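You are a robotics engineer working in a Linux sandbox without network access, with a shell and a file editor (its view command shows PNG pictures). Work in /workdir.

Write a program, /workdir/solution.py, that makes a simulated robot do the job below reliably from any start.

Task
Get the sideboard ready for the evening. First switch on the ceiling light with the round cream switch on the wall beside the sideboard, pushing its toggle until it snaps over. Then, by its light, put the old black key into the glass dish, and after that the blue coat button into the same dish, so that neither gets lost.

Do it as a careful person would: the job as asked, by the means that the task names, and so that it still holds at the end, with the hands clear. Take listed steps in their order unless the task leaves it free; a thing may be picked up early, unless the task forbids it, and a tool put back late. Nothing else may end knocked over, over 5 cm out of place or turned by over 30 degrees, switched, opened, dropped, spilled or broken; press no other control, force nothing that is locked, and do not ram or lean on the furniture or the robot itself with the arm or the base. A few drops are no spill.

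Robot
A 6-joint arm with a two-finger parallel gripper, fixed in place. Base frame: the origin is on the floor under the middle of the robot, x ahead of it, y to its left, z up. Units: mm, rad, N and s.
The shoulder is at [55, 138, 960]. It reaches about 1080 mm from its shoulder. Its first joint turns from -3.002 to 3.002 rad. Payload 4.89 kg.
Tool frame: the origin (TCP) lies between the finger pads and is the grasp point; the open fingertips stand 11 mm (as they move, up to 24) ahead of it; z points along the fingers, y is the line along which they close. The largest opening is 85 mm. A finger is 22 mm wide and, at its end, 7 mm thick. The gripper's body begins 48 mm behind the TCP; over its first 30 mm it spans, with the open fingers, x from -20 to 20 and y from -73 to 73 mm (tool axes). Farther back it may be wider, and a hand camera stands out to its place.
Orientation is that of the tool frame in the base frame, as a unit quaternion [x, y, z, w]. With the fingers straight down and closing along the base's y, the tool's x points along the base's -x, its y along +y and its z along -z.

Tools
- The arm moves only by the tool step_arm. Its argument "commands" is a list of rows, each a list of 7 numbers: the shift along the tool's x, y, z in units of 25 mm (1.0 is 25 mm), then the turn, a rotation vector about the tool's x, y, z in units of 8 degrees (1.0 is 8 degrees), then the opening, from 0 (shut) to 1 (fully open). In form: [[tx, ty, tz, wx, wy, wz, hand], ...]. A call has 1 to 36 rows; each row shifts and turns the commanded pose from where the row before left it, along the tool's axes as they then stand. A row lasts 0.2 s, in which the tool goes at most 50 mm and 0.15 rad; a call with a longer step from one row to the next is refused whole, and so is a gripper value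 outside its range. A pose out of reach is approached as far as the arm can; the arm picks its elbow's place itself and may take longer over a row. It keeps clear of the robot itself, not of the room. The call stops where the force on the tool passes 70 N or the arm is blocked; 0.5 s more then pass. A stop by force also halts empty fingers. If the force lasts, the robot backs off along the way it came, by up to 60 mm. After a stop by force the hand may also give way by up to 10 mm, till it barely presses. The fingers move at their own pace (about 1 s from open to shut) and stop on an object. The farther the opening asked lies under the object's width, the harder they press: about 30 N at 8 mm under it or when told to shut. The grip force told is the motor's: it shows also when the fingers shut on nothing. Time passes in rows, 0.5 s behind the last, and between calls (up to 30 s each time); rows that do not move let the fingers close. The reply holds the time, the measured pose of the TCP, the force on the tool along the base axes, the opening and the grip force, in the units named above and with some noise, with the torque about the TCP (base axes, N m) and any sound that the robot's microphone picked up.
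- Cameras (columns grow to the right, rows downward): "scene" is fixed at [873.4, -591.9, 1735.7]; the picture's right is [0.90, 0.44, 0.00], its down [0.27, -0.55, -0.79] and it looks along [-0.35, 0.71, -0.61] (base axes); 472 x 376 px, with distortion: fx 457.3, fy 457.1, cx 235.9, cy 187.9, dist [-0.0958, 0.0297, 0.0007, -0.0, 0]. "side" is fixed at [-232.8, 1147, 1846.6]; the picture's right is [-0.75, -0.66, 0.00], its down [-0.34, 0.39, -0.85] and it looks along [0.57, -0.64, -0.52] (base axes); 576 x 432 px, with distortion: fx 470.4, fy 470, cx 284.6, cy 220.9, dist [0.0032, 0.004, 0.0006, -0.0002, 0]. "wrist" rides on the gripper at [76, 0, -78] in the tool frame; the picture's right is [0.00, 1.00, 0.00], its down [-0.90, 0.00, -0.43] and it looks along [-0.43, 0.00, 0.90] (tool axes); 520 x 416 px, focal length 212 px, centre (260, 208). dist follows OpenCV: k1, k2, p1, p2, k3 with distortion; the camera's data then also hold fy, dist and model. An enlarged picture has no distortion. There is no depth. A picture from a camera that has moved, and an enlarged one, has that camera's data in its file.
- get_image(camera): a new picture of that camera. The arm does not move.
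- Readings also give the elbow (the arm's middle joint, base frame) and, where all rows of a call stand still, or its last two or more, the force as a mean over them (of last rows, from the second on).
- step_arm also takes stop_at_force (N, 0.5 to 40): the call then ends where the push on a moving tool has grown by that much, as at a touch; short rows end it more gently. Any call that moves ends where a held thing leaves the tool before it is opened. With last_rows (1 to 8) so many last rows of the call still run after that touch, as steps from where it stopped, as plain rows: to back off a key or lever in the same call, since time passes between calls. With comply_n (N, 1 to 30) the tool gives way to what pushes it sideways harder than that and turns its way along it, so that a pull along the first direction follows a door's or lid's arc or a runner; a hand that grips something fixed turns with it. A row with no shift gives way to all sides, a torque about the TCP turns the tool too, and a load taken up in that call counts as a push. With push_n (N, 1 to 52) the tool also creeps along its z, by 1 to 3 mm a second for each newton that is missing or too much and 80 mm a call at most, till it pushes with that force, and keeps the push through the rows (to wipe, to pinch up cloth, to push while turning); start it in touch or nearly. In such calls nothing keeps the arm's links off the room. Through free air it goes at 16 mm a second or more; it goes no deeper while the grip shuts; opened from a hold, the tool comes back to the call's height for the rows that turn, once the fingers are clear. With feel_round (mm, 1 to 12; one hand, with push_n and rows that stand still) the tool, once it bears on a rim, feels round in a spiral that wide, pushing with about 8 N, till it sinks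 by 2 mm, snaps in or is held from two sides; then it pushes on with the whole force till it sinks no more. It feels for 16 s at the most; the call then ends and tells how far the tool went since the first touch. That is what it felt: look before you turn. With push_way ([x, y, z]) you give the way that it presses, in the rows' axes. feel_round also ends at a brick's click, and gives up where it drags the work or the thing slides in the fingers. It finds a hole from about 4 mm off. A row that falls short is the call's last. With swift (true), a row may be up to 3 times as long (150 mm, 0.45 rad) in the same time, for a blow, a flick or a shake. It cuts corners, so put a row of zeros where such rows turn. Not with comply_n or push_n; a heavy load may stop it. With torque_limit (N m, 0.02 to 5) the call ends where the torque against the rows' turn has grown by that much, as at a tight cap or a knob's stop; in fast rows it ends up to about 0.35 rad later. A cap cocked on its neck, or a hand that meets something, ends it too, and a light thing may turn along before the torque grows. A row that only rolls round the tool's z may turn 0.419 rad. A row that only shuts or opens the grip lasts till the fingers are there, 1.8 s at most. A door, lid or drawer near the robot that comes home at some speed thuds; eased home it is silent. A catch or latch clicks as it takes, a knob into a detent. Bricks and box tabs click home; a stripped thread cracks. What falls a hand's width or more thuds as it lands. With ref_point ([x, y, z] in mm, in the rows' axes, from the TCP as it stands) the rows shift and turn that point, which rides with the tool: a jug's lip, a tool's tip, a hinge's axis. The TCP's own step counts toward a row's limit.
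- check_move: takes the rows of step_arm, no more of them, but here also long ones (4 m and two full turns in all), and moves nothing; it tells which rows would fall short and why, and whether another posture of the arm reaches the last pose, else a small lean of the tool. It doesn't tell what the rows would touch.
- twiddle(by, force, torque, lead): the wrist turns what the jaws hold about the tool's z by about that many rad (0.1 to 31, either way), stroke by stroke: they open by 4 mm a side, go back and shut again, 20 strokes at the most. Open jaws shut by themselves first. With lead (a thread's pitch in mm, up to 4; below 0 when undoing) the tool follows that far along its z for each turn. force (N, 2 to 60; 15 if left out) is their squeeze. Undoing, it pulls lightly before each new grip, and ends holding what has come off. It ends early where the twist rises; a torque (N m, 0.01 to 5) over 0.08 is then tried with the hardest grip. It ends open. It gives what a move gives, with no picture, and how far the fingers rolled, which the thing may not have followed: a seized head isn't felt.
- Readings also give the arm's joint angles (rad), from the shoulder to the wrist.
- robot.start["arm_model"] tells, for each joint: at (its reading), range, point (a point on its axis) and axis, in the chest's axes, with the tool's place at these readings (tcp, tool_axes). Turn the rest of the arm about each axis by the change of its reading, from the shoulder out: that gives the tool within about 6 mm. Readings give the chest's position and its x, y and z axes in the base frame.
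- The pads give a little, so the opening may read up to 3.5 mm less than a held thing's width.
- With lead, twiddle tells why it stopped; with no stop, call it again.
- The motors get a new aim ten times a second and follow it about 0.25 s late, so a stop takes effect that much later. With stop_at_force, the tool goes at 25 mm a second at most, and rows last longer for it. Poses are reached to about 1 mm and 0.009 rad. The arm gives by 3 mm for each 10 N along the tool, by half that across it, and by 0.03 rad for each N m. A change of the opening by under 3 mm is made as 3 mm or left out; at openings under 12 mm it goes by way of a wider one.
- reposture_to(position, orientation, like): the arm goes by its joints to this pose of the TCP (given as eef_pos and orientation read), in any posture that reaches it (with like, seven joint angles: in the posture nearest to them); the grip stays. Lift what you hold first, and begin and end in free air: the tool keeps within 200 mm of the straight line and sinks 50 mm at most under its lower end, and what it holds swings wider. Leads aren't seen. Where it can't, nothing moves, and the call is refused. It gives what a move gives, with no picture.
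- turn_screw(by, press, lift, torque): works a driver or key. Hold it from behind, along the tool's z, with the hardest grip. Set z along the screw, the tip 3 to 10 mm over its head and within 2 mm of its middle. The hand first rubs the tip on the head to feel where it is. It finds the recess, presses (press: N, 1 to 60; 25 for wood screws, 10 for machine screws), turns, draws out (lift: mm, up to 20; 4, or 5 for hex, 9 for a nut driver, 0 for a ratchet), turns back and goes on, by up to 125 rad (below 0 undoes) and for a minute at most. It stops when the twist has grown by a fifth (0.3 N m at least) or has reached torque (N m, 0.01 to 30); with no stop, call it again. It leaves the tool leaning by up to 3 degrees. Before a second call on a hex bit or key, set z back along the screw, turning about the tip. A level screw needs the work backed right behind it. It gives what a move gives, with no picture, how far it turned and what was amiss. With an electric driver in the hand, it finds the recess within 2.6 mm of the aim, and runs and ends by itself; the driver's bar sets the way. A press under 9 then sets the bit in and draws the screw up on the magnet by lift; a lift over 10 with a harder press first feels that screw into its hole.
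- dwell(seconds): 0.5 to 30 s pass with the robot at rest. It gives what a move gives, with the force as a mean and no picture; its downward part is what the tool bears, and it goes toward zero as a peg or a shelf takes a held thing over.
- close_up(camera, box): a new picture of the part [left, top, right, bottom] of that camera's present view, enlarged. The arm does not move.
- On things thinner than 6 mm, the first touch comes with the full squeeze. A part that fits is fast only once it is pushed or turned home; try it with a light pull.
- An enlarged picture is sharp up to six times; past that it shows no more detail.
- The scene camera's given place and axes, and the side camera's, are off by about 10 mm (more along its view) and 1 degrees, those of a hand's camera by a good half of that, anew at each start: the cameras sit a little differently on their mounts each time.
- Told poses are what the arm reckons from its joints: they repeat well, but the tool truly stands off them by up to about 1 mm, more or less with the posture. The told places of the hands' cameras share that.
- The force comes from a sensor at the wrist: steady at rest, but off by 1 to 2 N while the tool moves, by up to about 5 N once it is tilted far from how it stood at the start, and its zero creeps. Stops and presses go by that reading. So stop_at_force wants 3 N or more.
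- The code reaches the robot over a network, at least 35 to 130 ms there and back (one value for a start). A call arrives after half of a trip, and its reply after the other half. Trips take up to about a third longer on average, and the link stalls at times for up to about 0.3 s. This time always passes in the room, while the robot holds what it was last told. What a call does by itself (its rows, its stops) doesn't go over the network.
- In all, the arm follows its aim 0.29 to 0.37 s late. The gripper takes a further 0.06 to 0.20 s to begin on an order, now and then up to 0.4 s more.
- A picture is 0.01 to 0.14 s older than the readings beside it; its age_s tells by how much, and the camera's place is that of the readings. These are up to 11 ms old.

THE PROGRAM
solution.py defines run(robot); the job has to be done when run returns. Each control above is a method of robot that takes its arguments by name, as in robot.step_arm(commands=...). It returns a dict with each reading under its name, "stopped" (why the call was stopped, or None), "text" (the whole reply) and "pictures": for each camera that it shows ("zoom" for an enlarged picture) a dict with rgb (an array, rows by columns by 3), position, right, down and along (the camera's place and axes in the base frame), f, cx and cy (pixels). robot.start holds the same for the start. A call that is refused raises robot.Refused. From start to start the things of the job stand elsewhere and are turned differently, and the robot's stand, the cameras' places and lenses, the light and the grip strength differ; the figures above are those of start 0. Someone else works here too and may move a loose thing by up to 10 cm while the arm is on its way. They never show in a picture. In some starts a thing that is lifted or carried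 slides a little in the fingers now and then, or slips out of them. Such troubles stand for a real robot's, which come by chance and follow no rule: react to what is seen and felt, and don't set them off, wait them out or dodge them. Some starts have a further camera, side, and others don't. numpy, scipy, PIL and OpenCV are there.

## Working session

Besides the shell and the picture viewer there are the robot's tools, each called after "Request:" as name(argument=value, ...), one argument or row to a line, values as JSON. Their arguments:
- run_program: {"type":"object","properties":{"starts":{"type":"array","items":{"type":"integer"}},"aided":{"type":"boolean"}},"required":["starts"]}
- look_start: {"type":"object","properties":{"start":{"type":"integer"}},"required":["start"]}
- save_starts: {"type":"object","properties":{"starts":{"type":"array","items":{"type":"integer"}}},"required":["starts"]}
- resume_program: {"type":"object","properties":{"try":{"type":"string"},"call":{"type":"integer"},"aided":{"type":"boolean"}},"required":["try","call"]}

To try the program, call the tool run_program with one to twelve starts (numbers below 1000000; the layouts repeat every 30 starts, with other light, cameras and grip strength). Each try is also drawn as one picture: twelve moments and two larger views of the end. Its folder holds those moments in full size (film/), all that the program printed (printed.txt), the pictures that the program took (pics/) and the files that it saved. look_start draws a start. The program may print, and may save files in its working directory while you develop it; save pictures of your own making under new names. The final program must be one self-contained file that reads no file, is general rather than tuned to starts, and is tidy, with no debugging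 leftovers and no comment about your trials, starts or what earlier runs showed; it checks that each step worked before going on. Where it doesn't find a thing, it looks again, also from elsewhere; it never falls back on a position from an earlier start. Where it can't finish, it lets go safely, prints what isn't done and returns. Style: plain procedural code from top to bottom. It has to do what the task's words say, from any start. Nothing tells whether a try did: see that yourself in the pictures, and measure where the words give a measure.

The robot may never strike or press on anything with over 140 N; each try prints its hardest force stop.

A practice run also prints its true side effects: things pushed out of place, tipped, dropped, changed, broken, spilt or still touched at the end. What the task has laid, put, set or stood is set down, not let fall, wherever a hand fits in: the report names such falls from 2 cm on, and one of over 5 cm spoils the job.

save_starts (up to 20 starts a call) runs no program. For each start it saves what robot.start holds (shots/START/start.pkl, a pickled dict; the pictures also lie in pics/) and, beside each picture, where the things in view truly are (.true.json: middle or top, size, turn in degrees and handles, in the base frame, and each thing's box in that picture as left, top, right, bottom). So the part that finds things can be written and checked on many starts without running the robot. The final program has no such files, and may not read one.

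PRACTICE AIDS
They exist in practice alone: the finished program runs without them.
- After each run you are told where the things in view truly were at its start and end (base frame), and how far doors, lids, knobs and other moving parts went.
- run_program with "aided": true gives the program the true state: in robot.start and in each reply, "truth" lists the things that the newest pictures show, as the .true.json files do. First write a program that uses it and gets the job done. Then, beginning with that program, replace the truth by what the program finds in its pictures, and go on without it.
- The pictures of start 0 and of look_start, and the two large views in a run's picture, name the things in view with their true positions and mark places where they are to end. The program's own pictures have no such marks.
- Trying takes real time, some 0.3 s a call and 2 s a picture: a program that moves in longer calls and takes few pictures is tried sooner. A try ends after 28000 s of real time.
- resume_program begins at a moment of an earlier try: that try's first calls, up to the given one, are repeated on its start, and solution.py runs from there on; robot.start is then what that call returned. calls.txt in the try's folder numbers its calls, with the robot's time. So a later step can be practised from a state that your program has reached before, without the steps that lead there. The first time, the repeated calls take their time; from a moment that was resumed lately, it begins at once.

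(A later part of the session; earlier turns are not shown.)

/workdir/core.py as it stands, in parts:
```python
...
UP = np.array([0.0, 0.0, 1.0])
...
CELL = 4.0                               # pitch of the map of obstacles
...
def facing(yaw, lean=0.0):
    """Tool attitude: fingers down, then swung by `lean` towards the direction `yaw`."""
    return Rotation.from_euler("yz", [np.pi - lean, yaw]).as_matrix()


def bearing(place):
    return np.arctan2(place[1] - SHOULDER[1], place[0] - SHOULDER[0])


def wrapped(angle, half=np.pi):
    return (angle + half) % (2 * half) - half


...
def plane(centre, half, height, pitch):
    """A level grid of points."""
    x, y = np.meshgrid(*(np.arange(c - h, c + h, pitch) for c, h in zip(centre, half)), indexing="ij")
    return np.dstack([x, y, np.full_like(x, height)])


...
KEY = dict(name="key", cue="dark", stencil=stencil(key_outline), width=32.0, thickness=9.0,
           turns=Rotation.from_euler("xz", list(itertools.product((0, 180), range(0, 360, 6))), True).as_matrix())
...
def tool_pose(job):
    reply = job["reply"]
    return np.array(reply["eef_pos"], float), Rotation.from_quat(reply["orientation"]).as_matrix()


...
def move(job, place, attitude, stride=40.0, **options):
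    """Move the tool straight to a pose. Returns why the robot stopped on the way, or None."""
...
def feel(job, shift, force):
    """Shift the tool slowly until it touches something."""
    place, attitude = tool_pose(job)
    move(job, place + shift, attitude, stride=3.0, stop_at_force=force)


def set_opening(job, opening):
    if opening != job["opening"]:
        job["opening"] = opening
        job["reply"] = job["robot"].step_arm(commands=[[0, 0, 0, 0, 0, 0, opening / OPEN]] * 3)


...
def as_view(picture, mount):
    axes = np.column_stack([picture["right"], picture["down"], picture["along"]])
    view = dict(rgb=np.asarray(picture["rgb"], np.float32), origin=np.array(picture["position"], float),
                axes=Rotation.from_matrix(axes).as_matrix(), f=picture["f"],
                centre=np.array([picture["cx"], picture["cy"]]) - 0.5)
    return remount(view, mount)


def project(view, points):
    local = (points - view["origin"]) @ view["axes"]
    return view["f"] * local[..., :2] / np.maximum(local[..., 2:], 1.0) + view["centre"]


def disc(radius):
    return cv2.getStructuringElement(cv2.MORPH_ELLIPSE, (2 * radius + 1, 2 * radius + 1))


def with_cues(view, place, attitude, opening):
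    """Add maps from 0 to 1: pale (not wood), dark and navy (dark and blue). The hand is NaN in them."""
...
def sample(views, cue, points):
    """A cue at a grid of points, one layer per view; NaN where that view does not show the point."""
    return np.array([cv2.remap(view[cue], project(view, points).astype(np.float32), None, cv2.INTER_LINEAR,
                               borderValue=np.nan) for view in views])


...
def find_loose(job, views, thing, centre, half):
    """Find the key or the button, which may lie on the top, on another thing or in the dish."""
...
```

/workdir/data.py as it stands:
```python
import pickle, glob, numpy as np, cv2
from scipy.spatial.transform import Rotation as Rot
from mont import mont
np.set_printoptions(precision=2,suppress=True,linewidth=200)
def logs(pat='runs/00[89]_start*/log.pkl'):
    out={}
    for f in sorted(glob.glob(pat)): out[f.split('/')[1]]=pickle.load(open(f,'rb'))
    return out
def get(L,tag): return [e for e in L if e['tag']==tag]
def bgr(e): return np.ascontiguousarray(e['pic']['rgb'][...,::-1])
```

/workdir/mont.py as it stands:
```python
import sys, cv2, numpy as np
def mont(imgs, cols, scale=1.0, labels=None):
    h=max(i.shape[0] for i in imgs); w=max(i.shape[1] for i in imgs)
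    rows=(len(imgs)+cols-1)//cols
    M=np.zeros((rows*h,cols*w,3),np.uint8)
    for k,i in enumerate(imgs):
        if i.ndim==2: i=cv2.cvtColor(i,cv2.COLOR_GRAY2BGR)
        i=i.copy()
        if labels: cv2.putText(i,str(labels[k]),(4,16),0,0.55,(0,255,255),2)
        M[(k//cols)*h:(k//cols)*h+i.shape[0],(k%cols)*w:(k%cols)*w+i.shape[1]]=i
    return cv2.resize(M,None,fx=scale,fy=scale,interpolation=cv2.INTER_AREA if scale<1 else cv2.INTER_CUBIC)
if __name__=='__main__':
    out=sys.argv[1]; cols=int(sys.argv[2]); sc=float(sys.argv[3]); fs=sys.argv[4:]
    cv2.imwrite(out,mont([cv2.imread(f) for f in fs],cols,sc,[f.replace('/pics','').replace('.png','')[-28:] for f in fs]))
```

Request:
resume_program(
  try="015_start24",
  call=186,
  aided=true,
)

```text
start 24: the program ran to its end; ended at 657 s after 267 calls; force stops 0; side effects: coat button is still touched; picture: runs/017_start24/film.png
truly, at the start (base frame, mm): kitchen light switch middle [834.0, -200.0, 1257.0], turned to 0.0 degrees (shut 0.0, open 48.0); old key middle [466.0, 731.0, 854.0], turned 70.0 degrees; glass dish middle [570.0, 356.0, 870.0], turned -90.0 degrees; coat button middle [595.0, 157.0, 852.0], turned 58.0 degrees
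truly, at the end (base frame, mm): kitchen light switch middle [834.0, -200.0, 1243.0], turned to 48.0 degrees (shut 0.0, open 48.0); old key middle [570.0, 357.0, 877.0], turned 37.0 degrees; glass dish middle [570.0, 357.0, 870.0], turned -90.0 degrees; coat button middle [599.0, 222.0, 852.0], turned 95.0 degrees; right sideboard drawer middle [579.0, 232.0, 721.0], slid to 0.0 (shut 0.0, open 274.0); book middle [605.0, 516.0, 858.0], turned -20.0 degrees; left sideboard drawer middle [578.0, 608.0, 721.0], slid to 0.0 (shut 0.0, open 274.0)
truly, parts that move: kitchen light switch turns from 0 (shut) to 48 (open) degrees: 0 at the start, 0 to 48 on the way, 48 at the end; Graines drawer slides from 0 (shut) to 107 (open) mm: 0 at the start, 0 to 0 on the way, 0 at the end; Bouchons drawer slides from 0 (shut) to 107 (open) mm: 0 at the start, 0 to 0 on the way, 0 at the end; right sideboard drawer slides from 0 (shut) to 274 (open) mm: 0 at the start, 0 to 0 on the way, 0 at the end; Timbres drawer slides from 0 (shut) to 107 (open) mm: 0 at the start, 0 to 0 on the way, 0 at the end; Boutons drawer slides from 0 (shut) to 107 (open) mm: 0 at the start, 0 to 0 on the way, 0 at the end; left sideboard drawer slides from 0 (shut) to 274 (open) mm: 0 at the start, 0 to 0 on the way, 0 at the end
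{(0, 0, 44): [1, 0.5, 0, 1], (2, 0, 44): [1, 1, 1, 0], (4, 0, 44): [1, 0, 1, 1], (6, 0, 44): [1, 0.5, 1, 1], (0, 25, 44): [1, 0.5, 1, 0.5], (3, 25, 44): [1, 1, 0.5, 0.5], (0, 0, 60): [1, 0.5, 1, 0], (3, 0, 34): [1, 0.5, 0.5, 0.5]}
```

```bash
cd /workdir && cat runs/017_start24/log.txt
```

```text
0 0 44 180 z 872.6 874.5 F 0.4 3.9 w 27.9 31.1 1
2 0 44 180 z 872.7 874.6 F 5.0 9.2 w 27.2 28.5 1
4 0 44 180 z 872.8 874.5 F 9.6 14.9 w 27.2 31.4 1
6 0 44 180 z 872.8 874.5 F 13.4 18.0 w 27.2 29.3 1
0 25 44 180 z 872.8 874.3 F 1.0 4.9 w 27.2 16.0 1
3 25 44 180 z 872.7 874.5 F 6.7 11.2 w 27.2 16.6 1
0 0 60 180 z 869.6 874.5 F 1.0 11.1 w 27.2 31.0 1
3 0 34 180 z 874.0 874.5 F 7.2 7.9 w 27.9 30.6 1
0 0 44 180 z 872.7 875.2 F 0.9 6.0 w 26.5 26.0 0.5
2 0 44 180 z 872.6 874.3 F 4.3 9.4 w 27.5 31.2 1
4 0 44 180 z 872.7 877.7 F 9.8 7.9 w 25.2 30.3 0
6 0 44 180 z 872.8 874.4 F 13.5 17.6 w 27.5 30.8 0.5
0 25 44 180 z 872.8 874.7 F 0.5 4.2 w 27.5 17.8 0.5
3 25 44 180 z 872.6 874.9 F 6.2 1.0 w 27.2 16.0 1
0 0 60 180 z 869.8 874.5 F 0.5 11.6 w 27.2 29.3 0.5
3 0 34 180 z 873.9 875.0 F 7.3 10.3 w 26.9 27.0 0.5
0 0 44 180 z 872.7 879.3 F 0.9 15.8 w 0.0 21.3 0
2 0 44 180 z 872.7 874.4 F 4.7 9.3 w 27.2 30.7 1
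4 0 44 180 z 872.8 874.4 F 9.4 13.7 w 27.9 29.8 1
6 0 44 180 z 872.7 874.6 F 13.9 18.5 w 27.2 29.2 1
0 25 44 180 z 872.7 874.5 F 1.2 4.4 w 27.5 16.6 1
3 25 44 180 z 872.6 874.5 F 7.1 11.6 w 27.5 17.1 0.5
0 0 60 180 z 869.6 874.6 F 0.6 12.2 w 27.2 30.9 1
3 0 34 180 z 874.0 874.6 F 7.3 9.3 w 27.2 30.6 0.5
0 0 44 180 z 872.8 874.4 F 0.8 3.9 w 27.9 31.1 1
2 0 44 180 z 872.8 877.9 F 4.6 17.2 w 21.8 30.9 0
4 0 44 180 z 872.6 874.3 F 9.2 13.8 w 27.9 29.7 1
6 0 44 180 z 872.7 874.3 F 14.1 17.7 w 27.9 29.9 1
0 25 44 180 z 872.5 874.6 F 0.8 4.9 w 27.2 16.6 0.5
3 25 44 180 z 872.9 874.4 F 7.3 10.9 w 27.2 16.7 0.5
0 0 60 180 z 869.4 877.0 F 1.1 15.0 w 23.1 30.9 0
3 0 34 180 z 874.0 874.6 F 7.2 10.0 w 26.9 28.2 0.5
```

```bash
cd /workdir && cat > exp_btn.txt <<'E'

def run(robot):
    job=dict(robot=robot,reply=robot.start,opening=0.0,mount=np.zeros(6),top=None)
    rng=np.random.default_rng(1); res={}; f=open('log.txt','w')
    T=lambda:[t for t in robot.get_image(camera='wrist')['truth'] if t['name']=='coat button'][0]
    move(job,np.array([520,130,925.]),facing(0.2)); set_opening(job,44.0)
    for rep in range(8):
      for press,shut,op,lean in VARS:
        set_opening(job,float(op))
        p,a=tool_pose(job); move(job,np.array([p[0]-10,p[1],930.]),facing(0.2))
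        t=T()
        while t['tilt']<90:
            c=np.array(t['centre'],float); move(job,np.array([c[0],c[1],882.]),facing(0.2),stride=10); feel(job,-20*UP,4); set_opening(job,0.)
            move(job,np.array([c[0],c[1],925.]),facing(0.2)); move(job,np.array([520,130,930.]),facing(0.2,rng.uniform(0,.5))); set_opening(job,float(op)); t=T(); print('flip',t['tilt'],file=f)
        e=rng.normal(0,.8,2); c=np.array(t['centre'],float)+[*e,0]
        yaw=rng.uniform(-.6,.6); a=facing(yaw,np.radians(lean))
        c-=a[:,2]*23*[1,1,0]+np.sign(lean)*-a[:,0]*[1,1,0]*(-8)*0
        move(job,np.array([c[0],c[1],884.]),a,stride=10)
        feel(job,-20*UP,4); z0=tool_pose(job)[0][2]
        if press: job['reply']=robot.step_arm(commands=[[0,0,press/25,0,0,0,op/85]])
        f0=job['reply']['contact_force'][2]
        set_opening(job,float(shut)); r=job['reply']; w=r['grip_width']; z1=r['eef_pos'][2]; f1=r['contact_force'][2]; g=r['grip_force']
        ok=0; a=tool_pose(job)[1]
        if w>20 and z1<877.5:
            p,a=tool_pose(job); st=move(job,p+30*UP,a,stride=15); w2=job['reply']['grip_width']; ok=1 if w2>24 and not st else 0.5
            feel(job,-36*UP,3)
        print(press,shut,op,lean,t['tilt'],'z',round(z0,1),z1,'F',f0,f1,'w',w,g,'e',(a[:2,:2].T@e).round(1),'rel',round((t['yaw']-np.degrees(yaw))%360),'cross',round(np.degrees(a[2,1]),2),ok,file=f,flush=True)
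        res.setdefault((press,shut,op,lean),[]).append(ok)
    print(res)
VARS=[(0,0,44,0),(4,0,44,0),(9,0,44,0),(0,25,44,0),(4,25,44,0),(4,23,44,0)]
E
cat core.py exp_btn.txt > solution.py
```

```text
(no output)
```

Request:
resume_program(
  try="012_start2",
  call=91,
  aided=true,
)

```text
start 2: the program ran to its end; ended at 940 s after 522 calls; force stops 4, the hardest at 70 N; side effects: coat button is still touched; picture: runs/018_start2/film.png
truly, at the start (base frame, mm): kitchen light switch middle [834.0, -150.0, 1257.0], turned to 0.0 degrees (shut 0.0, open 48.0); old key middle [505.0, 714.0, 854.0], turned 170.0 degrees; glass dish middle [593.0, 322.0, 870.0], turned -5.0 degrees; coat button middle [599.0, 180.0, 852.0], turned 114.0 degrees
truly, at the end (base frame, mm): kitchen light switch middle [834.0, -150.0, 1243.0], turned to 48.0 degrees (shut 0.0, open 48.0); old key middle [593.0, 324.0, 877.0], turned 177.0 degrees; glass dish middle [593.0, 322.0, 870.0], turned -5.0 degrees; coat button middle [520.0, 193.0, 855.0], turned -168.0 degrees; right sideboard drawer middle [579.0, 282.0, 721.0], slid to 0.0 (shut 0.0, open 274.0); book middle [578.0, 530.0, 858.0], turned -20.0 degrees
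truly, parts that move: kitchen light switch turns from 0 (shut) to 48 (open) degrees: 0 at the start, 0 to 48 on the way, 48 at the end; Graines drawer slides from 0 (shut) to 107 (open) mm: 0 at the start, 0 to 0 on the way, 0 at the end; Bouchons drawer slides from 0 (shut) to 107 (open) mm: 0 at the start, 0 to 0 on the way, 0 at the end; right sideboard drawer slides from 0 (shut) to 274 (open) mm: 0 at the start, 0 to 0 on the way, 0 at the end; Timbres drawer slides from 0 (shut) to 107 (open) mm: 0 at the start, 0 to 0 on the way, 0 at the end; Boutons drawer slides from 0 (shut) to 107 (open) mm: 0 at the start, 0 to 0 on the way, 0 at the end; left sideboard drawer slides from 0 (shut) to 274 (open) mm: 0 at the start, 0 to 0 on the way, 0 at the end
{(0, 0, 44, 0): [0.5, 0.5, 0.5, 0.5, 0.5, 1, 0.5, 1], (4, 0, 44, 0): [1, 0.5, 0.5, 0.5, 0.5, 0.5, 0.5, 0.5], (9, 0, 44, 0): [0.5, 0.5, 1, 1, 1, 0.5, 1, 1], (0, 25, 44, 0): [0.5, 1, 0.5, 0.5, 0.5, 1, 1, 0.5], (4, 25, 44, 0): [0.5, 0.5, 0.5, 1, 1, 1, 1, 1], (4, 23, 44, 0): [0.5, 1, 0.5, 1, 1, 1, 0.5, 1]}
```

```bash
cd /workdir && cat runs/018_start2/log.txt | cut -c1-120
```

```text
0 0 44 0 180 z 872.3 877.4 F 1.8 11.5 w 22.1 28.7 e [0.  0.7] rel 300 cross -0.11 0.5
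4 0 44 0 180 z 872.6 874.3 F 11.3 2.3 w 27.2 28.9 e [1.1 0.6] rel 281 cross 0.11 1
9 0 44 0 180 z 872.4 874.0 F 24.1 27.3 w 27.2 29.0 e [0.4 0.5] rel 273 cross 0.11 0.5
0 25 44 0 180 z 872.1 874.9 F 1.6 8.0 w 26.9 16.4 e [-0.2  0. ] rel 290 cross -0.0 0.5
4 25 44 0 180 z 872.5 874.2 F 10.6 15.9 w 27.2 17.2 e [ 0.5 -0.3] rel 309 cross 0.03 0.5
4 23 44 0 180 z 872.3 874.2 F 11.0 16.4 w 27.2 18.9 e [-0.5  0.1] rel 304 cross 0.01 0.5
0 0 44 0 180 z 872.5 876.4 F 1.4 12.1 w 23.7 28.7 e [ 0.7 -0. ] rel 278 cross -0.1 0.5
4 0 44 0 180 z 872.2 874.2 F 10.9 14.7 w 27.2 29.1 e [-0.4  1. ] rel 263 cross -0.18 0.5
9 0 44 0 180 z 872.3 874.0 F 24.2 28.1 w 26.4 28.6 e [ 2.2 -1.4] rel 316 cross -0.12 0.5
flip 0
flip 0
flip 0
flip 0
flip 0
flip 0
flip 0
flip 0
flip 0
flip 0
flip 0
flip 0
flip 180
0 25 44 0 180 z 872.2 874.0 F 1.8 5.3 w 27.5 17.3 e [ 0. -1.] rel 58 cross -0.12 1
4 25 44 0 180 z 872.2 875.0 F 10.4 3.4 w 26.9 15.1 e [ 0.1 -0.8] rel 64 cross -0.35 0.5
4 23 44 0 180 z 872.6 874.0 F 10.7 15.5 w 27.2 18.2 e [-0.1  0.1] rel 88 cross 0.02 1
0 0 44 0 180 z 872.3 876.8 F 1.6 11.5 w 22.7 29.1 e [-0.7  0.5] rel 43 cross -0.13 0.5
4 0 44 0 180 z 872.4 874.0 F 11.2 16.3 w 27.2 26.0 e [0.8 0.3] rel 85 cross -0.09 0.5
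9 0 44 0 180 z 872.2 874.0 F 24.8 28.3 w 28.0 28.1 e [-0.3 -1.1] rel 36 cross -0.05 1
0 25 44 0 180 z 872.2 874.4 F 1.6 6.3 w 27.2 16.4 e [-0.3 -1. ] rel 77 cross -0.08 0.5
4 25 44 0 180 z 872.5 874.2 F 10.6 15.4 w 27.2 17.3 e [-0.1  0.2] rel 47 cross -0.14 0.5
4 23 44 0 180 z 872.4 874.2 F 10.1 14.9 w 27.2 16.6 e [ 0.9 -0.1] rel 80 cross -0.11 0.5
0 0 44 0 180 z 872.2 874.8 F 1.6 6.8 w 26.9 29.1 e [-0.5  0.4] rel 28 cross -0.25 0.5
4 0 44 0 180 z 872.2 874.1 F 10.6 15.0 w 27.5 28.3 e [-0.6  0.8] rel 50 cross -0.03 0.5
flip 0
flip 180
9 0 44 0 180 z 872.2 874.0 F 20.2 27.4 w 27.2 27.2 e [-0.5  0.5] rel 185 cross -0.06 1
0 25 44 0 180 z 872.4 874.4 F 1.3 6.4 w 27.2 17.0 e [1.2 0.1] rel 203 cross -0.03 0.5
4 25 44 0 180 z 872.3 874.1 F 10.3 15.3 w 28.0 17.0 e [-0.5  0.4] rel 235 cross 0.02 1
4 23 44 0 180 z 872.3 874.1 F 10.4 15.6 w 27.5 18.1 e [0.6 1. ] rel 193 cross -0.04 1
0 0 44 0 180 z 872.2 874.5 F 1.4 5.7 w 27.2 28.9 e [ 0.5 -0.1] rel 228 cross -0.23 0.5
4 0 44 0 180 z 872.2 874.1 F 11.6 16.5 w 27.2 29.1 e [-0.3  0.7] rel 211 cross -0.11 0.5
9 0 44 0 180 z 872.2 874.1 F 21.0 28.4 w 28.0 28.2 e [ 0.1 -0.2] rel 196 cross 0.01 1
0 25 44 0 180 z 872.2 874.7 F 1.8 7.3 w 26.9 16.5 e [ 1.8 -0.4] rel 199 cross 0.01 0.5
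4 25 44 0 180 z 872.5 874.1 F 11.0 15.5 w 28.0 18.2 e [1.2 0.2] rel 199 cross 0.0 1
4 23 44 0 180 z 872.4 874.0 F 10.9 14.5 w 27.2 15.5 e [-0.6 -0.3] rel 173 cross -0.13 1
0 0 44 0 180 z 872.1 874.1 F 1.6 6.4 w 27.5 28.3 e [-0.8  0.6] rel 214 cross 0.04 1
4 0 44 0 180 z 872.3 874.2 F 10.9 15.9 w 27.2 28.8 e [1.6 1. ] rel 210 cross 0.03 0.5
9 0 44 0 180 z 872.3 874.1 F 23.2 25.8 w 27.2 28.8 e [0.5 0.3] rel 160 cross -0.13 0.5
0 25 44 0 180 z 872.4 874.2 F 1.1 5.8 w 27.2 17.0 e [-0.7  0.1] rel 187 cross -0.11 1
4 25 44 0 180 z 872.4 874.0 F 10.0 15.3 w 28.0 17.1 e [0.6 0.3] rel 181 cross -0.11 1
4 23 44 0 180 z 872.2 874.0 F 10.2 15.0 w 28.0 18.0 e [-0.8  1. ] rel 162 cross -0.13 1
0 0 44 0 180 z 872.2 874.9 F 1.0 6.9 w 26.4 28.7 e [2.  0.2] rel 187 cross -0.22 0.5
4 0 44 0 180 z 872.3 874.1 F 10.8 14.9 w 27.2 27.1 e [ 0.5 -1.2] rel 201 cross -0.11 0.5
9 0 44 0 180 z 872.5 874.2 F 21.1 27.2 w 27.2 28.6 e [ 0.7 -0.3] rel 184 cross -0.12 1
0 25 44 0 180 z 872.4 874.2 F 1.3 5.9 w 27.2 17.2 e [-0.3 -0.5] rel 169 cross -0.23 1
4 25 44 0 180 z 872.3 874.1 F 10.2 14.8 w 28.0 17.5 e [ 0.4 -0.5] rel 160 cross -0.03 1
4 23 44 0 180 z 872.3 874.2 F 10.1 15.4 w 27.2 16.0 e [ 0.7 -0.4] rel 218 cross 0.06 0.5
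0 0 44 0 180 z 872.4 874.1 F 0.8 5.8 w 28.0 28.5 e [1.3 0.7] rel 216 cross 0.0 1
4 0 44 0 180 z 872.4 874.0 F 10.8 15.7 w 27.2 26.6 e [0.1 0.4] rel 205 cross -0.13 0.5
9 0 44 0 180 z 872.2 874.0 F 23.5 27.1 w 28.0 28.9 e [0.3 0.2] rel 215 cross 0.02 1
0 25 44 0 180 z 872.3 874.1 F 1.9 5.4 w 27.5 18.1 e [1.1 0.4] rel 205 cross 0.14 0.5
4 25 44 0 180 z 872.4 874.0 F 14.2 14.6 w 28.0 17.4 e [ 0.7 -0.8] rel 199 cross 0.02 1
4 23 44 0 180 z 872.2 874.3 F 10.3 15.5 w 27.5 17.4 e [-1.4 -0.8] rel 200 cross 0.01 1
```

```bash
cd /workdir && python3 - <<'E'
s=open('exp_btn.txt').read()
s=s.replace("""p,a=tool_pose(job); st=move(job,p+30*UP,a,stride=15); w2=job['reply']['grip_width']; ok=1 if w2>24 and not st else 0.5
            feel(job,-36*UP,3)""","""p,a=tool_pose(job); ok=.2
            st=move(job,p+10*UP,a,stride=3); job['reply']=robot.dwell(seconds=1); h=T()['centre'][2]
            if h>856:
                ok=.5; st=move(job,p+25*UP+[-30,0,0],a,stride=15) or move(job,p+15*UP,a,stride=25); job['reply']=robot.dwell(seconds=4); h=T()['centre'][2]
                if h>856: ok=1; feel(job,-22*UP,3)
            g=(g,job['reply']['grip_width'],job['reply']['grip_force'])""")
s=s[:s.index('VARS=[')]+"VARS=[(4,27.6,40,0),(4,27,40,0),(4,26.3,40,0),(1,27,40,0),(7,27,40,0),(4,24,40,0)]\n"
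open('exp_btn.txt','w').write(s)
E
cat core.py exp_btn.txt > solution.py
```

```text
(no output)
```

Request:
resume_program(
  try="012_start2",
  call=91,
  aided=true,
)

```text
start 2: the program ran to its end; ended at 981 s after 582 calls; force stops 0; side effects: coat button is still touched; picture: runs/019_start2/film.png
truly, at the start (base frame, mm): kitchen light switch middle [834.0, -150.0, 1257.0], turned to 0.0 degrees (shut 0.0, open 48.0); old key middle [505.0, 714.0, 854.0], turned 170.0 degrees; glass dish middle [593.0, 322.0, 870.0], turned -5.0 degrees; coat button middle [599.0, 180.0, 852.0], turned 114.0 degrees
truly, at the end (base frame, mm): kitchen light switch middle [834.0, -150.0, 1243.0], turned to 48.0 degrees (shut 0.0, open 48.0); old key middle [593.0, 324.0, 877.0], turned 177.0 degrees; glass dish middle [593.0, 322.0, 870.0], turned -5.0 degrees; coat button middle [552.0, 207.0, 853.0], turned -179.0 degrees; right sideboard drawer middle [579.0, 282.0, 721.0], slid to 0.0 (shut 0.0, open 274.0); book middle [578.0, 530.0, 858.0], turned -20.0 degrees
truly, parts that move: kitchen light switch turns from 0 (shut) to 48 (open) degrees: 0 at the start, 0 to 48 on the way, 48 at the end; right sideboard drawer slides from 0 (shut) to 274 (open) mm: 0 at the start, 0 to 0 on the way, 0 at the end
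{(4, 27.6, 40, 0): [0.2, 0.2, 1, 1, 0.2, 0.2, 0.2, 1], (4, 27, 40, 0): [1, 1, 0.2, 0.2, 1, 0.2, 0.2, 1], (4, 26.3, 40, 0): [0.5, 0.2, 0.2, 1, 0.2, 0.2, 0.2, 0.2], (1, 27, 40, 0): [1, 0.2, 1, 0.2, 0.2, 1, 0.2, 1], (7, 27, 40, 0): [0.2, 0.2, 0.2, 1, 0.2, 0.2, 0.2, 0.2], (4, 24, 40, 0): [1, 1, 0.2, 1, 0.2, 1, 0.2, 1]}
```

```bash
cd /workdir && sort runs/019_start2/log.txt | grep -v flip | cut -d' ' -f1,2,7,8,10,11,13-16 | cut -c1-120
```

```text
1 27 872.6 874.0 3.8 6.6 27.5 (1.7, 26.9, 0.0)
1 27 872.8 874.1 2.9 6.3 27.5 (7.8, 27.2, 7.9)
1 27 872.8 874.2 3.7 6.8 28.0 (8.8, 28.0, 8.8)
1 27 873.0 874.0 2.5 5.6 28.0 (9.1, 28.0, 9.2)
1 27 873.0 874.1 3.6 2.0 27.5 (3.3, 27.5, 2.9)
1 27 873.0 874.4 3.2 4.8 26.9 (0.2, 28.0, 1.4)
1 27 873.1 874.2 3.7 7.0 27.5 (9.4, 26.9, 0.0)
1 27 873.2 873.6 2.9 4.6 35.5 (3.0, 27.5, 1.7)
4 24 872.6 874.1 9.9 11.6 28.0 (17.3, 28.0, 16.6)
4 24 872.7 874.1 10.2 13.3 27.5 (16.1, 24.3, 0.1)
4 24 872.8 874.0 11.4 13.8 27.2 (15.9, 27.2, 15.6)
4 24 872.9 873.9 9.8 12.4 28.0 (16.9, 28.0, 16.0)
4 24 872.9 874.1 9.6 12.3 27.5 (16.2, 24.0, 0.1)
4 24 873.0 874.0 10.5 13.6 27.2 (18.1, 27.2, 17.1)
4 24 873.0 874.1 10.6 12.5 27.2 (16.3, 23.7, 0.1)
4 24 873.0 874.3 9.9 12.5 28.0 (16.8, 28.0, 16.2)
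4 26.3 872.7 873.9 10.7 13.1 28.0 (28.1, 26.4, 0.0)
4 26.3 872.8 874.1 10.6 13.6 27.2 (23.0, 27.5, 3.1)
4 26.3 872.8 874.1 9.8 12.3 27.5 (4.0, 26.4, 0.0)
4 26.3 872.8 874.2 10.5 11.6 27.5 (15.4, 26.4, 0.1)
4 26.3 872.8 874.4 10.5 13.5 27.5 (15.3, 26.9, 0.1)
4 26.3 872.9 874.4 10.3 9.8 27.5 (0.1, 26.9, 0.1)
4 26.3 873.0 873.0 10.4 10.8 37.1 (0.8, 26.4, 0.1)
4 26.3 873.0 874.2 10.2 12.7 27.5 (18.0, 26.4, 0.1)
4 27 872.7 874.2 11.1 5.2 24.0 (1.6, 24.0, 0.5)
4 27 872.7 874.8 10.4 4.0 27.2 (14.0, 27.2, 0.1)
4 27 872.9 873.5 9.3 14.8 31.7 (6.6, 27.5, 3.4)
4 27 872.9 874.2 9.7 12.0 27.2 (26.3, 26.9, 6.0)
4 27 873.0 874.0 9.9 12.9 27.2 (26.7, 27.5, 0.8)
4 27 873.0 874.3 10.5 3.1 27.5 (21.0, 26.9, 0.0)
4 27 873.0 874.3 9.9 2.0 28.0 (4.6, 28.0, 4.3)
4 27 873.1 873.8 10.1 13.5 27.5 (3.9, 27.5, 3.6)
4 27.6 872.6 874.2 10.3 1.4 27.5 (5.0, 27.5, 4.5)
4 27.6 872.8 873.9 10.0 12.6 27.5 (0.1, 27.5, 0.2)
4 27.6 872.8 874.0 10.7 13.2 27.5 (7.7, 24.3, 0.1)
4 27.6 872.8 874.2 10.4 12.9 27.5 (7.7, 27.5, 6.6)
4 27.6 872.8 874.3 9.2 2.6 27.5 (11.3, 28.0, 0.1)
4 27.6 872.8 874.4 10.2 2.1 27.5 (5.3, 28.8, 0.1)
4 27.6 873.0 874.1 10.1 12.7 27.5 (7.1, 27.5, 0.1)
4 27.6 873.0 874.1 10.2 2.0 27.5 (3.1, 27.5, 2.5)
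7 27 872.8 874.2 17.6 20.1 27.5 (4.0, 27.5, 3.7)
7 27 872.8 874.3 16.6 18.8 27.2 (26.1, 26.9, 0.0)
7 27 872.9 871.9 16.6 14.7 39.7 (3.0, 26.9, 0.1)
7 27 872.9 874.0 18.4 18.9 28.8 (0.0, 28.0, 3.2)
7 27 872.9 874.1 19.6 1.8 28.0 (10.1, 28.0, 10.3)
7 27 873.0 874.3 17.3 20.6 27.5 (26.3, 28.0, 14.6)
7 27 873.2 872.8 17.2 18.4 36.0 (7.6, 27.5, 3.2)
7 27 873.2 874.2 16.9 19.2 27.5 (3.0, 26.4, 0.3)
```

```bash
cd /workdir && cat > t19.py <<'E'
from data import *
from core import *
ims=[];lab=[]
for k,name in (('015_start20','coat button'),('015_start21','old key'),('015_start23','old key'),('015_start27','old key'),('015_start28','old key')):
  L=logs(f'runs/{k}/log.pkl')[k]
  t=L[-1]['truth'][name]; print(k,t['centre'],t['yaw'],t['tilt'],L[-1]['truth']['glass dish']['centre'])
  c=[]
  for e in L[-14:]:
    v=as_view(e['pic'],e['mount']); u=project(v,np.array(t['centre'],float)).astype(int); d=np.linalg.norm(v['origin']-t['centre'])
    if 50<u[0]<470 and 50<u[1]<300: c.append((d,e,u))
  c.sort(key=lambda x:x[0])
  for d,e,u in (c[0],c[len(c)//2],c[-1]):
    ims.append(cv2.resize(np.pad(bgr(e),((80,80),(80,80),(0,0)))[u[1]+10:u[1]+150,u[0]+10:u[0]+150],None,fx=2,fy=2,interpolation=cv2.INTER_CUBIC)); lab.append(k[4:]+' '+e['tag'][-7:])
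o=[i for j in range(3) for i in range(j,15,3)]
cv2.imwrite('v/a.png',mont([ims[i] for i in o],5,1,[lab[i] for i in o]))
E
python3 t19.py; for s in 21 27; do tail -n 75 runs/015_start$s/log.txt | grep -E 'FIND key|GRIP|Trying|feel' | tail -12 | cut -c1-110; done; for s in 20 23 28; do grep -E 'FIND (key|button)' runs/015_start$s/log.txt | tail -3 | cut -c1-110; done
```

```text
015_start20 [630.0, 208.0, 852.0] -69.0 0 [591.0, 263.0, 870.0]
015_start21 [504.0, 479.0, 870.0] -150.0 0 [520.0, 387.0, 870.0]
015_start23 [592.0, 364.0, 876.0] -177.0 68 [620.0, 290.0, 870.0]
015_start27 [522.0, 401.0, 854.0] -161.0 180 [543.0, 325.0, 870.0]
015_start28 [486.0, 373.0, 866.0] 39.0 90 [528.0, 263.0, 870.0]
FIND key 2 0.7 [504.2 480.3 866.4] yaw -150 tilt 1 ERR [ 0.2  1.3 -4.1] -150.0 0
GRIP [515.1 488.3 887.1] z [12. -4.] swivel -17
FIND key 1 0.78 [504.3 479.6 866.4] yaw -150 tilt 1 ERR [ 0.3  0.6 -4.1] -150.0 0
GRIP [515.2 487.6 887.1] z [12. -4.] swivel -17
  245 pick_up/feel 339.9 [515.5 487.2 900.9] w 48.0 0.0 F [-1.5, 0.6, 0.1] row 4: the force on the tool change
Trying again: the hand met something before it got to the key.
FIND key 4 0.6 [505.6 481.  867.4] yaw -150 tilt 1 ERR [ 1.6  2.  -3.1] -150.0 0
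FIND key 2 0.7 [504.7 480.1 868.2] yaw -150 tilt 2 ERR [ 0.7  1.1 -2.3] -150.0 0
GRIP [494.2 475.8 888.5] z [-6. -4.] swivel -18
FIND key 1 0.76 [504.1 479.7 868.2] yaw -151 tilt 2 ERR [ 0.1  0.7 -2.3] -150.0 0
GRIP [492.9 475.1 888.8] z [-8. -4.] swivel -18
Trying again: stopped in row 3: the force on the tool changed by as much as was asked; the commanded pose now 
Trying again: the hand met something before it got to the key.
FIND key 4 none [522.0, 401.0, 854.0]
Trying again: the key was not found.
FIND key 4 none [522.0, 401.0, 854.0]
Trying again: the key was not found.
FIND key 4 0.46 [523.8 402.6 852.1] yaw -161 tilt 0 ERR [ 1.8  1.6 -2.4] -161.0 180
FIND key 2 0.57 [522.6 402.  851.9] yaw -160 tilt -1 ERR [ 0.6  1.  -2.6] -161.0 180
GRIP [516.5 401.  872.2] z [ 8. -3.] swivel -22
FIND key 1 0.69 [521.  400.6 852.6] yaw -160 tilt -1 ERR [-1.  -0.4 -1.9] -161.0 180
GRIP [517.2 400.4 872.7] z [-10.  -3.] swivel -21
  238 pick_up/feel 348.5 [517.2 400.4 890.3] w 48.0 0.0 F [-0.2, 0.5, -0.8] row 3: the force on the tool chang
Trying again: the hand met something before it got to the key.
FIND button 4 none [630.0, 208.0, 852.0]
FIND button 4 none [630.0, 208.0, 852.0]
FIND button 4 none [630.0, 208.0, 852.0]
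FIND key 4 none [592.0, 364.0, 876.0]
FIND key 4 none [592.0, 364.0, 876.0]
FIND key 4 none [592.0, 364.0, 876.0]
FIND key 4 none [486.0, 373.0, 866.0]
FIND key 4 0.42 [486.7 373.2 864. ] yaw 34 tilt -4 ERR [ 0.7  0.2 -2.5] 39.0 90
FIND key 2 none [486.0, 373.0, 866.0]
```

View /workdir/v/a.png

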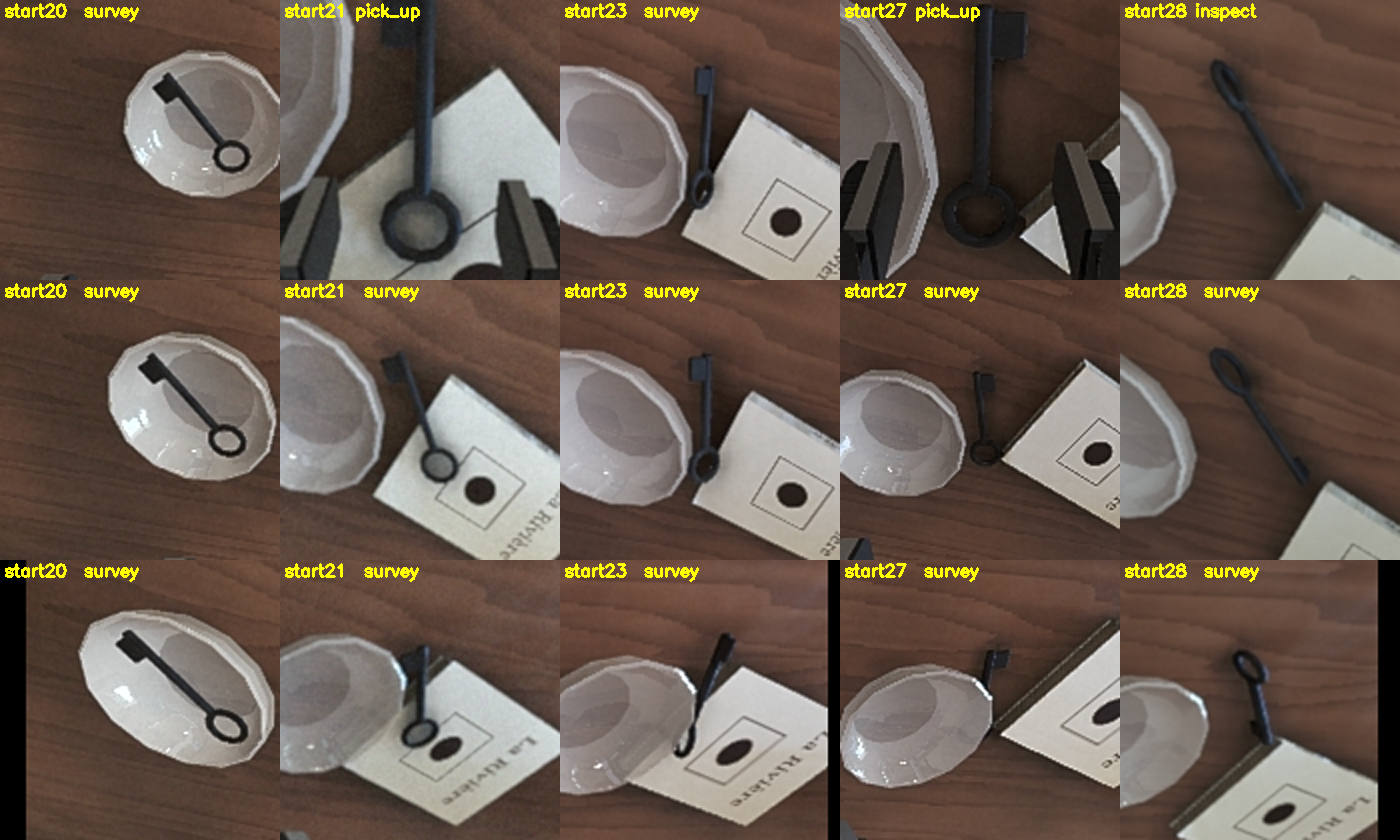

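```bash
cd /workdir && for s in 20 21 23 27 28; do tail -1 runs/015_start$s/calls.txt; done; cat > exp_drag.txt <<'E'

def run(robot):
    job=dict(robot=robot,reply=robot.start,opening=85.0,mount=np.zeros(6),top=None)
    TT={}
    def T():
        for c in ('wrist','scene'):
            for t in robot.get_image(camera=c)['truth']: TT[t['name']]=t
    T(); dish=np.array(TT['glass dish']['centre'],float)
    key=np.linalg.norm((TT['old key']['centre']-dish)[:2])>30; name='old key' if key else 'coat button'
    t=TT[name]; c=np.array(t['centre'],float); away=(c-dish)*[1,1,0]; away/=np.linalg.norm(away)
    if key:
        L=np.array([np.cos(np.radians(t['yaw'])),np.sin(np.radians(t['yaw'])),0]); L*=-np.sign(L[0]); way=np.array([-.97,0.2,0]); c=c+35*L
    else: way=away
    top=c[2]+(16 if 40<t['tilt']<140 else 5)
    a=facing(bearing(c)+wrapped(np.arctan2(way[1],way[0])-bearing(c),np.pi/2))
    set_opening(job,0.)
    p=c+30*way
    move(job,np.array([p[0],p[1],970]),a); move(job,np.array([p[0],p[1],top+24+8]),a,stride=10,stop_at_force=5)
    print(move(job,np.array([c[0],c[1],top+24+8]),a,stride=5,stop_at_force=10) and 'stop')
    feel(job,-30*UP,3); T(); print(job['reply']['eef_pos'],TT[name]['centre'],TT[name]['tilt'],TT['glass dish']['centre'])
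    for k in range(2):
        p,a=tool_pose(job); move(job,p+35*way,a,stride=4,push_n=4); T(); r=job['reply']
        print(r['eef_pos'],r['contact_force'],TT[name]['centre'],TT[name]['yaw'],TT[name]['tilt'],TT['glass dish']['centre'])
    p,a=tool_pose(job); move(job,p+80*UP,a)
E
cat core.py exp_drag.txt > solution.py
```

```text
285 389.6 s dwell
279 389.4 s dwell
194 265.5 s dwell
243 355.7 s dwell
185 258.1 s dwell
```

Request:
resume_program(
  try="015_start27",
  call=243,
  aided=true,
)

```text
start 27: the program ran to its end; ended at 375 s after 16 calls; force stops 0; side effects: none; picture: runs/020_start27/film.png
truly, at the start (base frame, mm): kitchen light switch middle [784.0, -150.0, 1257.0], turned to 0.0 degrees (shut 0.0, open 48.0); old key middle [388.0, 752.0, 854.0], turned -156.0 degrees; glass dish middle [545.0, 319.0, 870.0], turned -111.0 degrees; coat button middle [512.0, 172.0, 852.0], turned -99.0 degrees; Graines drawer middle [720.0, 205.0, 1341.0], slid to 0.0 (shut 0.0, open 107.0); Bouchons drawer middle [720.0, 355.0, 1341.0], slid to 0.0 (shut 0.0, open 107.0); clay pot middle [740.0, 230.0, 1457.0], turned -90.0 degrees
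truly, at the end (base frame, mm): kitchen light switch middle [784.0, -150.0, 1243.0], turned to 48.0 degrees (shut 0.0, open 48.0); old key middle [457.0, 411.0, 854.0], turned -168.0 degrees; glass dish middle [543.0, 326.0, 870.0], turned -113.0 degrees; coat button middle [512.0, 172.0, 852.0], turned -99.0 degrees; book middle [522.0, 530.0, 858.0], turned -20.0 degrees; enamel jug middle [600.0, 800.0, 920.0], turned 180.0 degrees
truly, parts that move: kitchen light switch turns from 0 (shut) to 48 (open) degrees: 0 at the start, 0 to 48 on the way, 48 at the end; Graines drawer slides from 0 (shut) to 107 (open) mm: 0 at the start, 0 to 0 on the way, 0 at the end; Bouchons drawer slides from 0 (shut) to 107 (open) mm: 0 at the start, 0 to 0 on the way, 0 at the end; Timbres drawer slides from 0 (shut) to 107 (open) mm: 0 at the start, 0 to 0 on the way, 0 at the end; Boutons drawer slides from 0 (shut) to 107 (open) mm: 0 at the start, 0 to 0 on the way, 0 at the end
None
[489.1, 390.0, 883.3] [523.0, 401.0, 854.0] 180 [543.0, 326.0, 870.0]
[455.9, 396.1, 883.1] [2.1, -0.2, 5.2] [492.0, 404.0, 854.0] -167.0 180 [543.0, 326.0, 870.0]
[421.1, 403.5, 883.1] [1.5, 0.1, 2.8] [458.0, 411.0, 854.0] -168.0 180 [543.0, 326.0, 870.0]
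```

Request:
resume_program(
  try="015_start20",
  call=285,
  aided=true,
)

```text
start 20: the program ran to its end; ended at 412 s after 16 calls; force stops 0; side effects: none; picture: runs/021_start20/film.png
truly, at the start (base frame, mm): kitchen light switch middle [834.0, -200.0, 1257.0], turned to 0.0 degrees (shut 0.0, open 48.0); old key middle [414.0, 628.0, 854.0], turned -83.0 degrees; glass dish middle [591.0, 263.0, 870.0], turned -119.0 degrees; coat button middle [632.0, 124.0, 852.0], turned -53.0 degrees
truly, at the end (base frame, mm): kitchen light switch middle [834.0, -200.0, 1243.0], turned to 48.0 degrees (shut 0.0, open 48.0); old key middle [586.0, 269.0, 877.0], turned -135.0 degrees; glass dish middle [586.0, 269.0, 870.0], turned -119.0 degrees; coat button middle [671.0, 150.0, 853.0], turned -70.0 degrees; book middle [634.0, 480.0, 858.0], turned -20.0 degrees; Graines drawer middle [770.0, 155.0, 1341.0], slid to 0.0 (shut 0.0, open 107.0); Bouchons drawer middle [770.0, 305.0, 1341.0], slid to 0.0 (shut 0.0, open 107.0)
truly, parts that move: kitchen light switch turns from 0 (shut) to 48 (open) degrees: 0 at the start, 0 to 48 on the way, 48 at the end; Graines drawer slides from 0 (shut) to 107 (open) mm: 0 at the start, 0 to 0 on the way, 0 at the end; Bouchons drawer slides from 0 (shut) to 107 (open) mm: 0 at the start, 0 to 0 on the way, 0 at the end; Timbres drawer slides from 0 (shut) to 107 (open) mm: 0 at the start, 0 to 0 on the way, 0 at the end; Boutons drawer slides from 0 (shut) to 107 (open) mm: 0 at the start, 0 to 0 on the way, 0 at the end
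None
[630.0, 207.8, 878.5] [630.0, 208.0, 852.0] 0 [586.0, 269.0, 870.0]
[649.5, 179.4, 878.5] [-0.4, 0.5, 2.9] [650.0, 179.0, 852.0] -69.0 0 [586.0, 269.0, 870.0]
[670.6, 150.6, 878.4] [-0.6, 1.6, 4.3] [671.0, 151.0, 852.0] -70.0 0 [586.0, 269.0, 870.0]
```

Request:
resume_program(
  try="015_start23",
  call=194,
  aided=true,
)

```text
start 23: the program ran to its end; ended at 284 s after 16 calls; force stops 0; side effects: none; picture: runs/022_start23/film.png
truly, at the start (base frame, mm): kitchen light switch middle [884.0, -200.0, 1257.0], turned to 0.0 degrees (shut 0.0, open 48.0); old key middle [556.0, 732.0, 854.0], turned -155.0 degrees; glass dish middle [620.0, 290.0, 870.0], turned -90.0 degrees; coat button middle [642.0, 178.0, 852.0], turned 70.0 degrees
truly, at the end (base frame, mm): kitchen light switch middle [884.0, -200.0, 1243.0], turned to 48.0 degrees (shut 0.0, open 48.0); old key middle [558.0, 365.0, 854.0], turned 171.0 degrees; glass dish middle [620.0, 290.0, 870.0], turned -90.0 degrees; coat button middle [642.0, 178.0, 852.0], turned 70.0 degrees; book middle [655.0, 450.0, 858.0], turned -20.0 degrees; right sideboard drawer middle [629.0, 232.0, 721.0], slid to 0.0 (shut 0.0, open 274.0); left sideboard drawer middle [628.0, 608.0, 721.0], slid to 0.0 (shut 0.0, open 274.0); enamel jug middle [700.0, 750.0, 920.0], turned -180.0 degrees
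truly, parts that move: kitchen light switch turns from 0 (shut) to 48 (open) degrees: 0 at the start, 0 to 48 on the way, 48 at the end; Graines drawer slides from 0 (shut) to 107 (open) mm: 0 at the start, 0 to 0 on the way, 0 at the end; Bouchons drawer slides from 0 (shut) to 107 (open) mm: 0 at the start, 0 to 0 on the way, 0 at the end; right sideboard drawer slides from 0 (shut) to 274 (open) mm: 0 at the start, 0 to 0 on the way, 0 at the end; Timbres drawer slides from 0 (shut) to 107 (open) mm: 0 at the start, 0 to 0 on the way, 0 at the end; Boutons drawer slides from 0 (shut) to 107 (open) mm: 0 at the start, 0 to 0 on the way, 0 at the end; left sideboard drawer slides from 0 (shut) to 274 (open) mm: 0 at the start, 0 to 0 on the way, 0 at the end
None
[556.4, 361.9, 911.1] [592.0, 364.0, 875.0] 68 [620.0, 290.0, 870.0]
[522.1, 369.1, 906.7] [-0.6, -0.5, 0.8] [570.0, 370.0, 874.0] 176.0 56 [620.0, 290.0, 870.0]
[487.9, 376.2, 893.0] [-0.5, -0.2, -0.5] [558.0, 365.0, 854.0] 171.0 0 [620.0, 290.0, 870.0]
```

Request:
resume_program(
  try="015_start28",
  call=185,
  aided=true,
)

```text
start 28: the program ran to its end; ended at 276 s after 16 calls; force stops 0; side effects: none; picture: runs/023_start28/film.png
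truly, at the start (base frame, mm): kitchen light switch middle [784.0, -200.0, 1257.0], turned to 0.0 degrees (shut 0.0, open 48.0); old key middle [383.0, 644.0, 854.0], turned 133.0 degrees; glass dish middle [528.0, 263.0, 870.0], turned 25.0 degrees; coat button middle [479.0, 123.0, 852.0], turned 45.0 degrees; Bouchons drawer middle [720.0, 305.0, 1341.0], slid to 0.0 (shut 0.0, open 107.0); Graines drawer middle [720.0, 155.0, 1341.0], slid to 0.0 (shut 0.0, open 107.0)
truly, at the end (base frame, mm): kitchen light switch middle [784.0, -200.0, 1243.0], turned to 48.0 degrees (shut 0.0, open 48.0); old key middle [422.0, 385.0, 866.0], turned 37.0 degrees; glass dish middle [528.0, 263.0, 870.0], turned 25.0 degrees; coat button middle [479.0, 123.0, 852.0], turned 45.0 degrees; book middle [615.0, 480.0, 858.0], turned -20.0 degrees; enamel jug middle [600.0, 750.0, 920.0], turned -180.0 degrees
truly, parts that move: kitchen light switch turns from 0 (shut) to 48 (open) degrees: 0 at the start, 0 to 48 on the way, 48 at the end; Bouchons drawer slides from 0 (shut) to 107 (open) mm: 0 at the start, 0 to 0 on the way, 0 at the end; Graines drawer slides from 0 (shut) to 107 (open) mm: 0 at the start, 0 to 0 on the way, 0 at the end; Timbres drawer slides from 0 (shut) to 107 (open) mm: 0 at the start, 0 to 0 on the way, 0 at the end; Boutons drawer slides from 0 (shut) to 107 (open) mm: 0 at the start, 0 to 0 on the way, 0 at the end
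None
[458.5, 351.2, 905.7] [486.0, 373.0, 866.0] 90 [528.0, 263.0, 870.0]
[424.6, 357.7, 905.5] [2.1, 0.4, 3.6] [454.0, 379.0, 866.0] 38.0 90 [528.0, 263.0, 870.0]
[389.4, 364.9, 905.4] [0.5, -0.4, 4.1] [422.0, 385.0, 866.0] 37.0 91 [528.0, 263.0, 870.0]
```

```bash
cd /workdir && wc -l core.py solution.py && ls runs | tail -4 && grep -n '^def ' core.py | awk '{printf "%s ",$0}' | sed 's/def //g; s/([^)]*)://g'
```

```text
  670 core.py
  694 solution.py
 1364 total
020_start27
021_start20
022_start23
023_start28
25:facing 30:bearing 34:wrapped 38:stretch 48:within_reach 58:fingertip 63:hand_parts 75:hand_points 81:plane 89:stencil 99:key_outline 115:tool_pose 120:between 127:move 141:go 148:feel 154:set_opening 160:holds 164:aloft 169:rise 179:remount 185:as_view 193:project 198:disc 202:with_cues 221:look 228:enlarge 238:brass_spots 248:toggle_in 267:sight_toggle 279:ball_errors 285:triangulate 294:fingertip_edges 309:calibrate 328:find_switch 347:switch_on 380:sample 386:blend 392:refine 413:find 431:find_loose 440:map_obstacles 461:ground 470:survey 489:inspect 507:in_dish 514:plan_grip 541:pick_up 566:plan_laying 582:carry 597:lay_down 623:let_go 633:put_in_dish 657:run 
```

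```bash
cd /workdir && cp core.py core_v1.py && cat > t20.py <<'E'
from data import *
import core
from core import *
import core_v1
def V(e): return with_cues(as_view(e['pic'],e['mount']),np.array(e['r']['eef_pos']),Rot.from_quat(e['r']['orientation']).as_matrix(),e['r']['grip_width'])
def upright(points,weights):
    turned=(weights>0)&((points[:,0]<-22)|(points[:,1]>3.4))
    return np.where(turned[:,None],points[:,[0,2,1]],points),weights
EDGE=dict(KEY,stencil=upright(*KEY['stencil']),thickness=32.)
core.GOOD_MATCH=-1
if __name__=='__main__':
  for k in ('015_start23','015_start28','015_start27','015_start21','015_start22','014_start12'):
    L=logs(f'runs/{k}/log.pkl')[k]; piv=np.array(L[5]['truth']['kitchen light switch']['pivot'])
    idx=[i for i,e in enumerate(L) if 'obstacles' in e][-3:]
    for i in idx:
        vs=[V(e) for e in L[i-3:i+1]]; t=L[i]['truth']['old key']; job=dict(top=847.5)
        out=[]
        for th in (KEY,EDGE):
            f=find_loose(job,vs,th,piv[:2]+[-249,620],np.array([300,520])); out+= [round(f['score'],2),(f['place']-t['centre']).round()]
        print(k,t['tilt'],*out)
    # obstacle height curve
  grid=plane(piv[:2]+[-249,620],np.array([300,520]),847.5,CELL); ob=L[i]['obstacles']; fp=(ob>20)&(ob<30)&(cv2.erode((ob<100).astype(np.uint8),disc(6))>0)
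  print([(h,round(float(np.mean(np.fmin.reduce(sample(vs,'pale',grid[fp][None]+h*UP))<.5)),2)) for h in range(0,36,4)])
E
python3 t20.py
```

```text
015_start23 68 0.29 [ 1.  1. -2.] 0.41 [ 1.  1. -3.]
015_start23 68 0.33 [ 2.  1. -2.] 0.47 [ 2.  1. -3.]
015_start23 68 0.33 [ 3.  1. -2.] 0.49 [ 2.  1. -3.]
015_start28 90 0.34 [ 0.  0. -3.] 0.72 [ 1. -0. -2.]
015_start28 90 0.38 [ 1. -0. -3.] 0.73 [ 1. -0. -2.]
015_start28 90 0.42 [ 1.  0. -2.] 0.73 [ 1. -0. -2.]
015_start27 180 0.35 [ 0.  1. -1.] 0.36 [-3.  7. 10.]
015_start27 180 0.37 [ 1.  2. -1.] 0.61 [-205. -299.   20.]
015_start27 180 0.46 [ 2.  2. -2.] 0.48 [ 2.  3. 10.]
015_start21 0 0.64 [ 1.  2. -2.] 0.55 [-202. -378.   33.]
015_start21 0 0.64 [ 2.  2. -4.] 0.52 [ 2.  1. -4.]
015_start21 0 0.6 [ 2.  2. -3.] 0.6 [-223. -277.   40.]
015_start22 0 0.72 [-1.  1. -3.] 0.58 [-1.  0. -2.]
015_start22 21 0.68 [ 0.  2. -4.] 0.3 [112. 546.  49.]
015_start22 21 0.62 [ 0.  2. -5.] 0.45 [ 0.  1. -5.]
014_start12 0 0.69 [ 3.  1. -1.] 0.51 [ 3.  1. 10.]
[(0, 0.12), (4, 0.11), (8, 0.12), (12, 0.14), (16, 0.17), (20, 0.22), (24, 0.28), (28, 0.34), (32, 0.39)]
```

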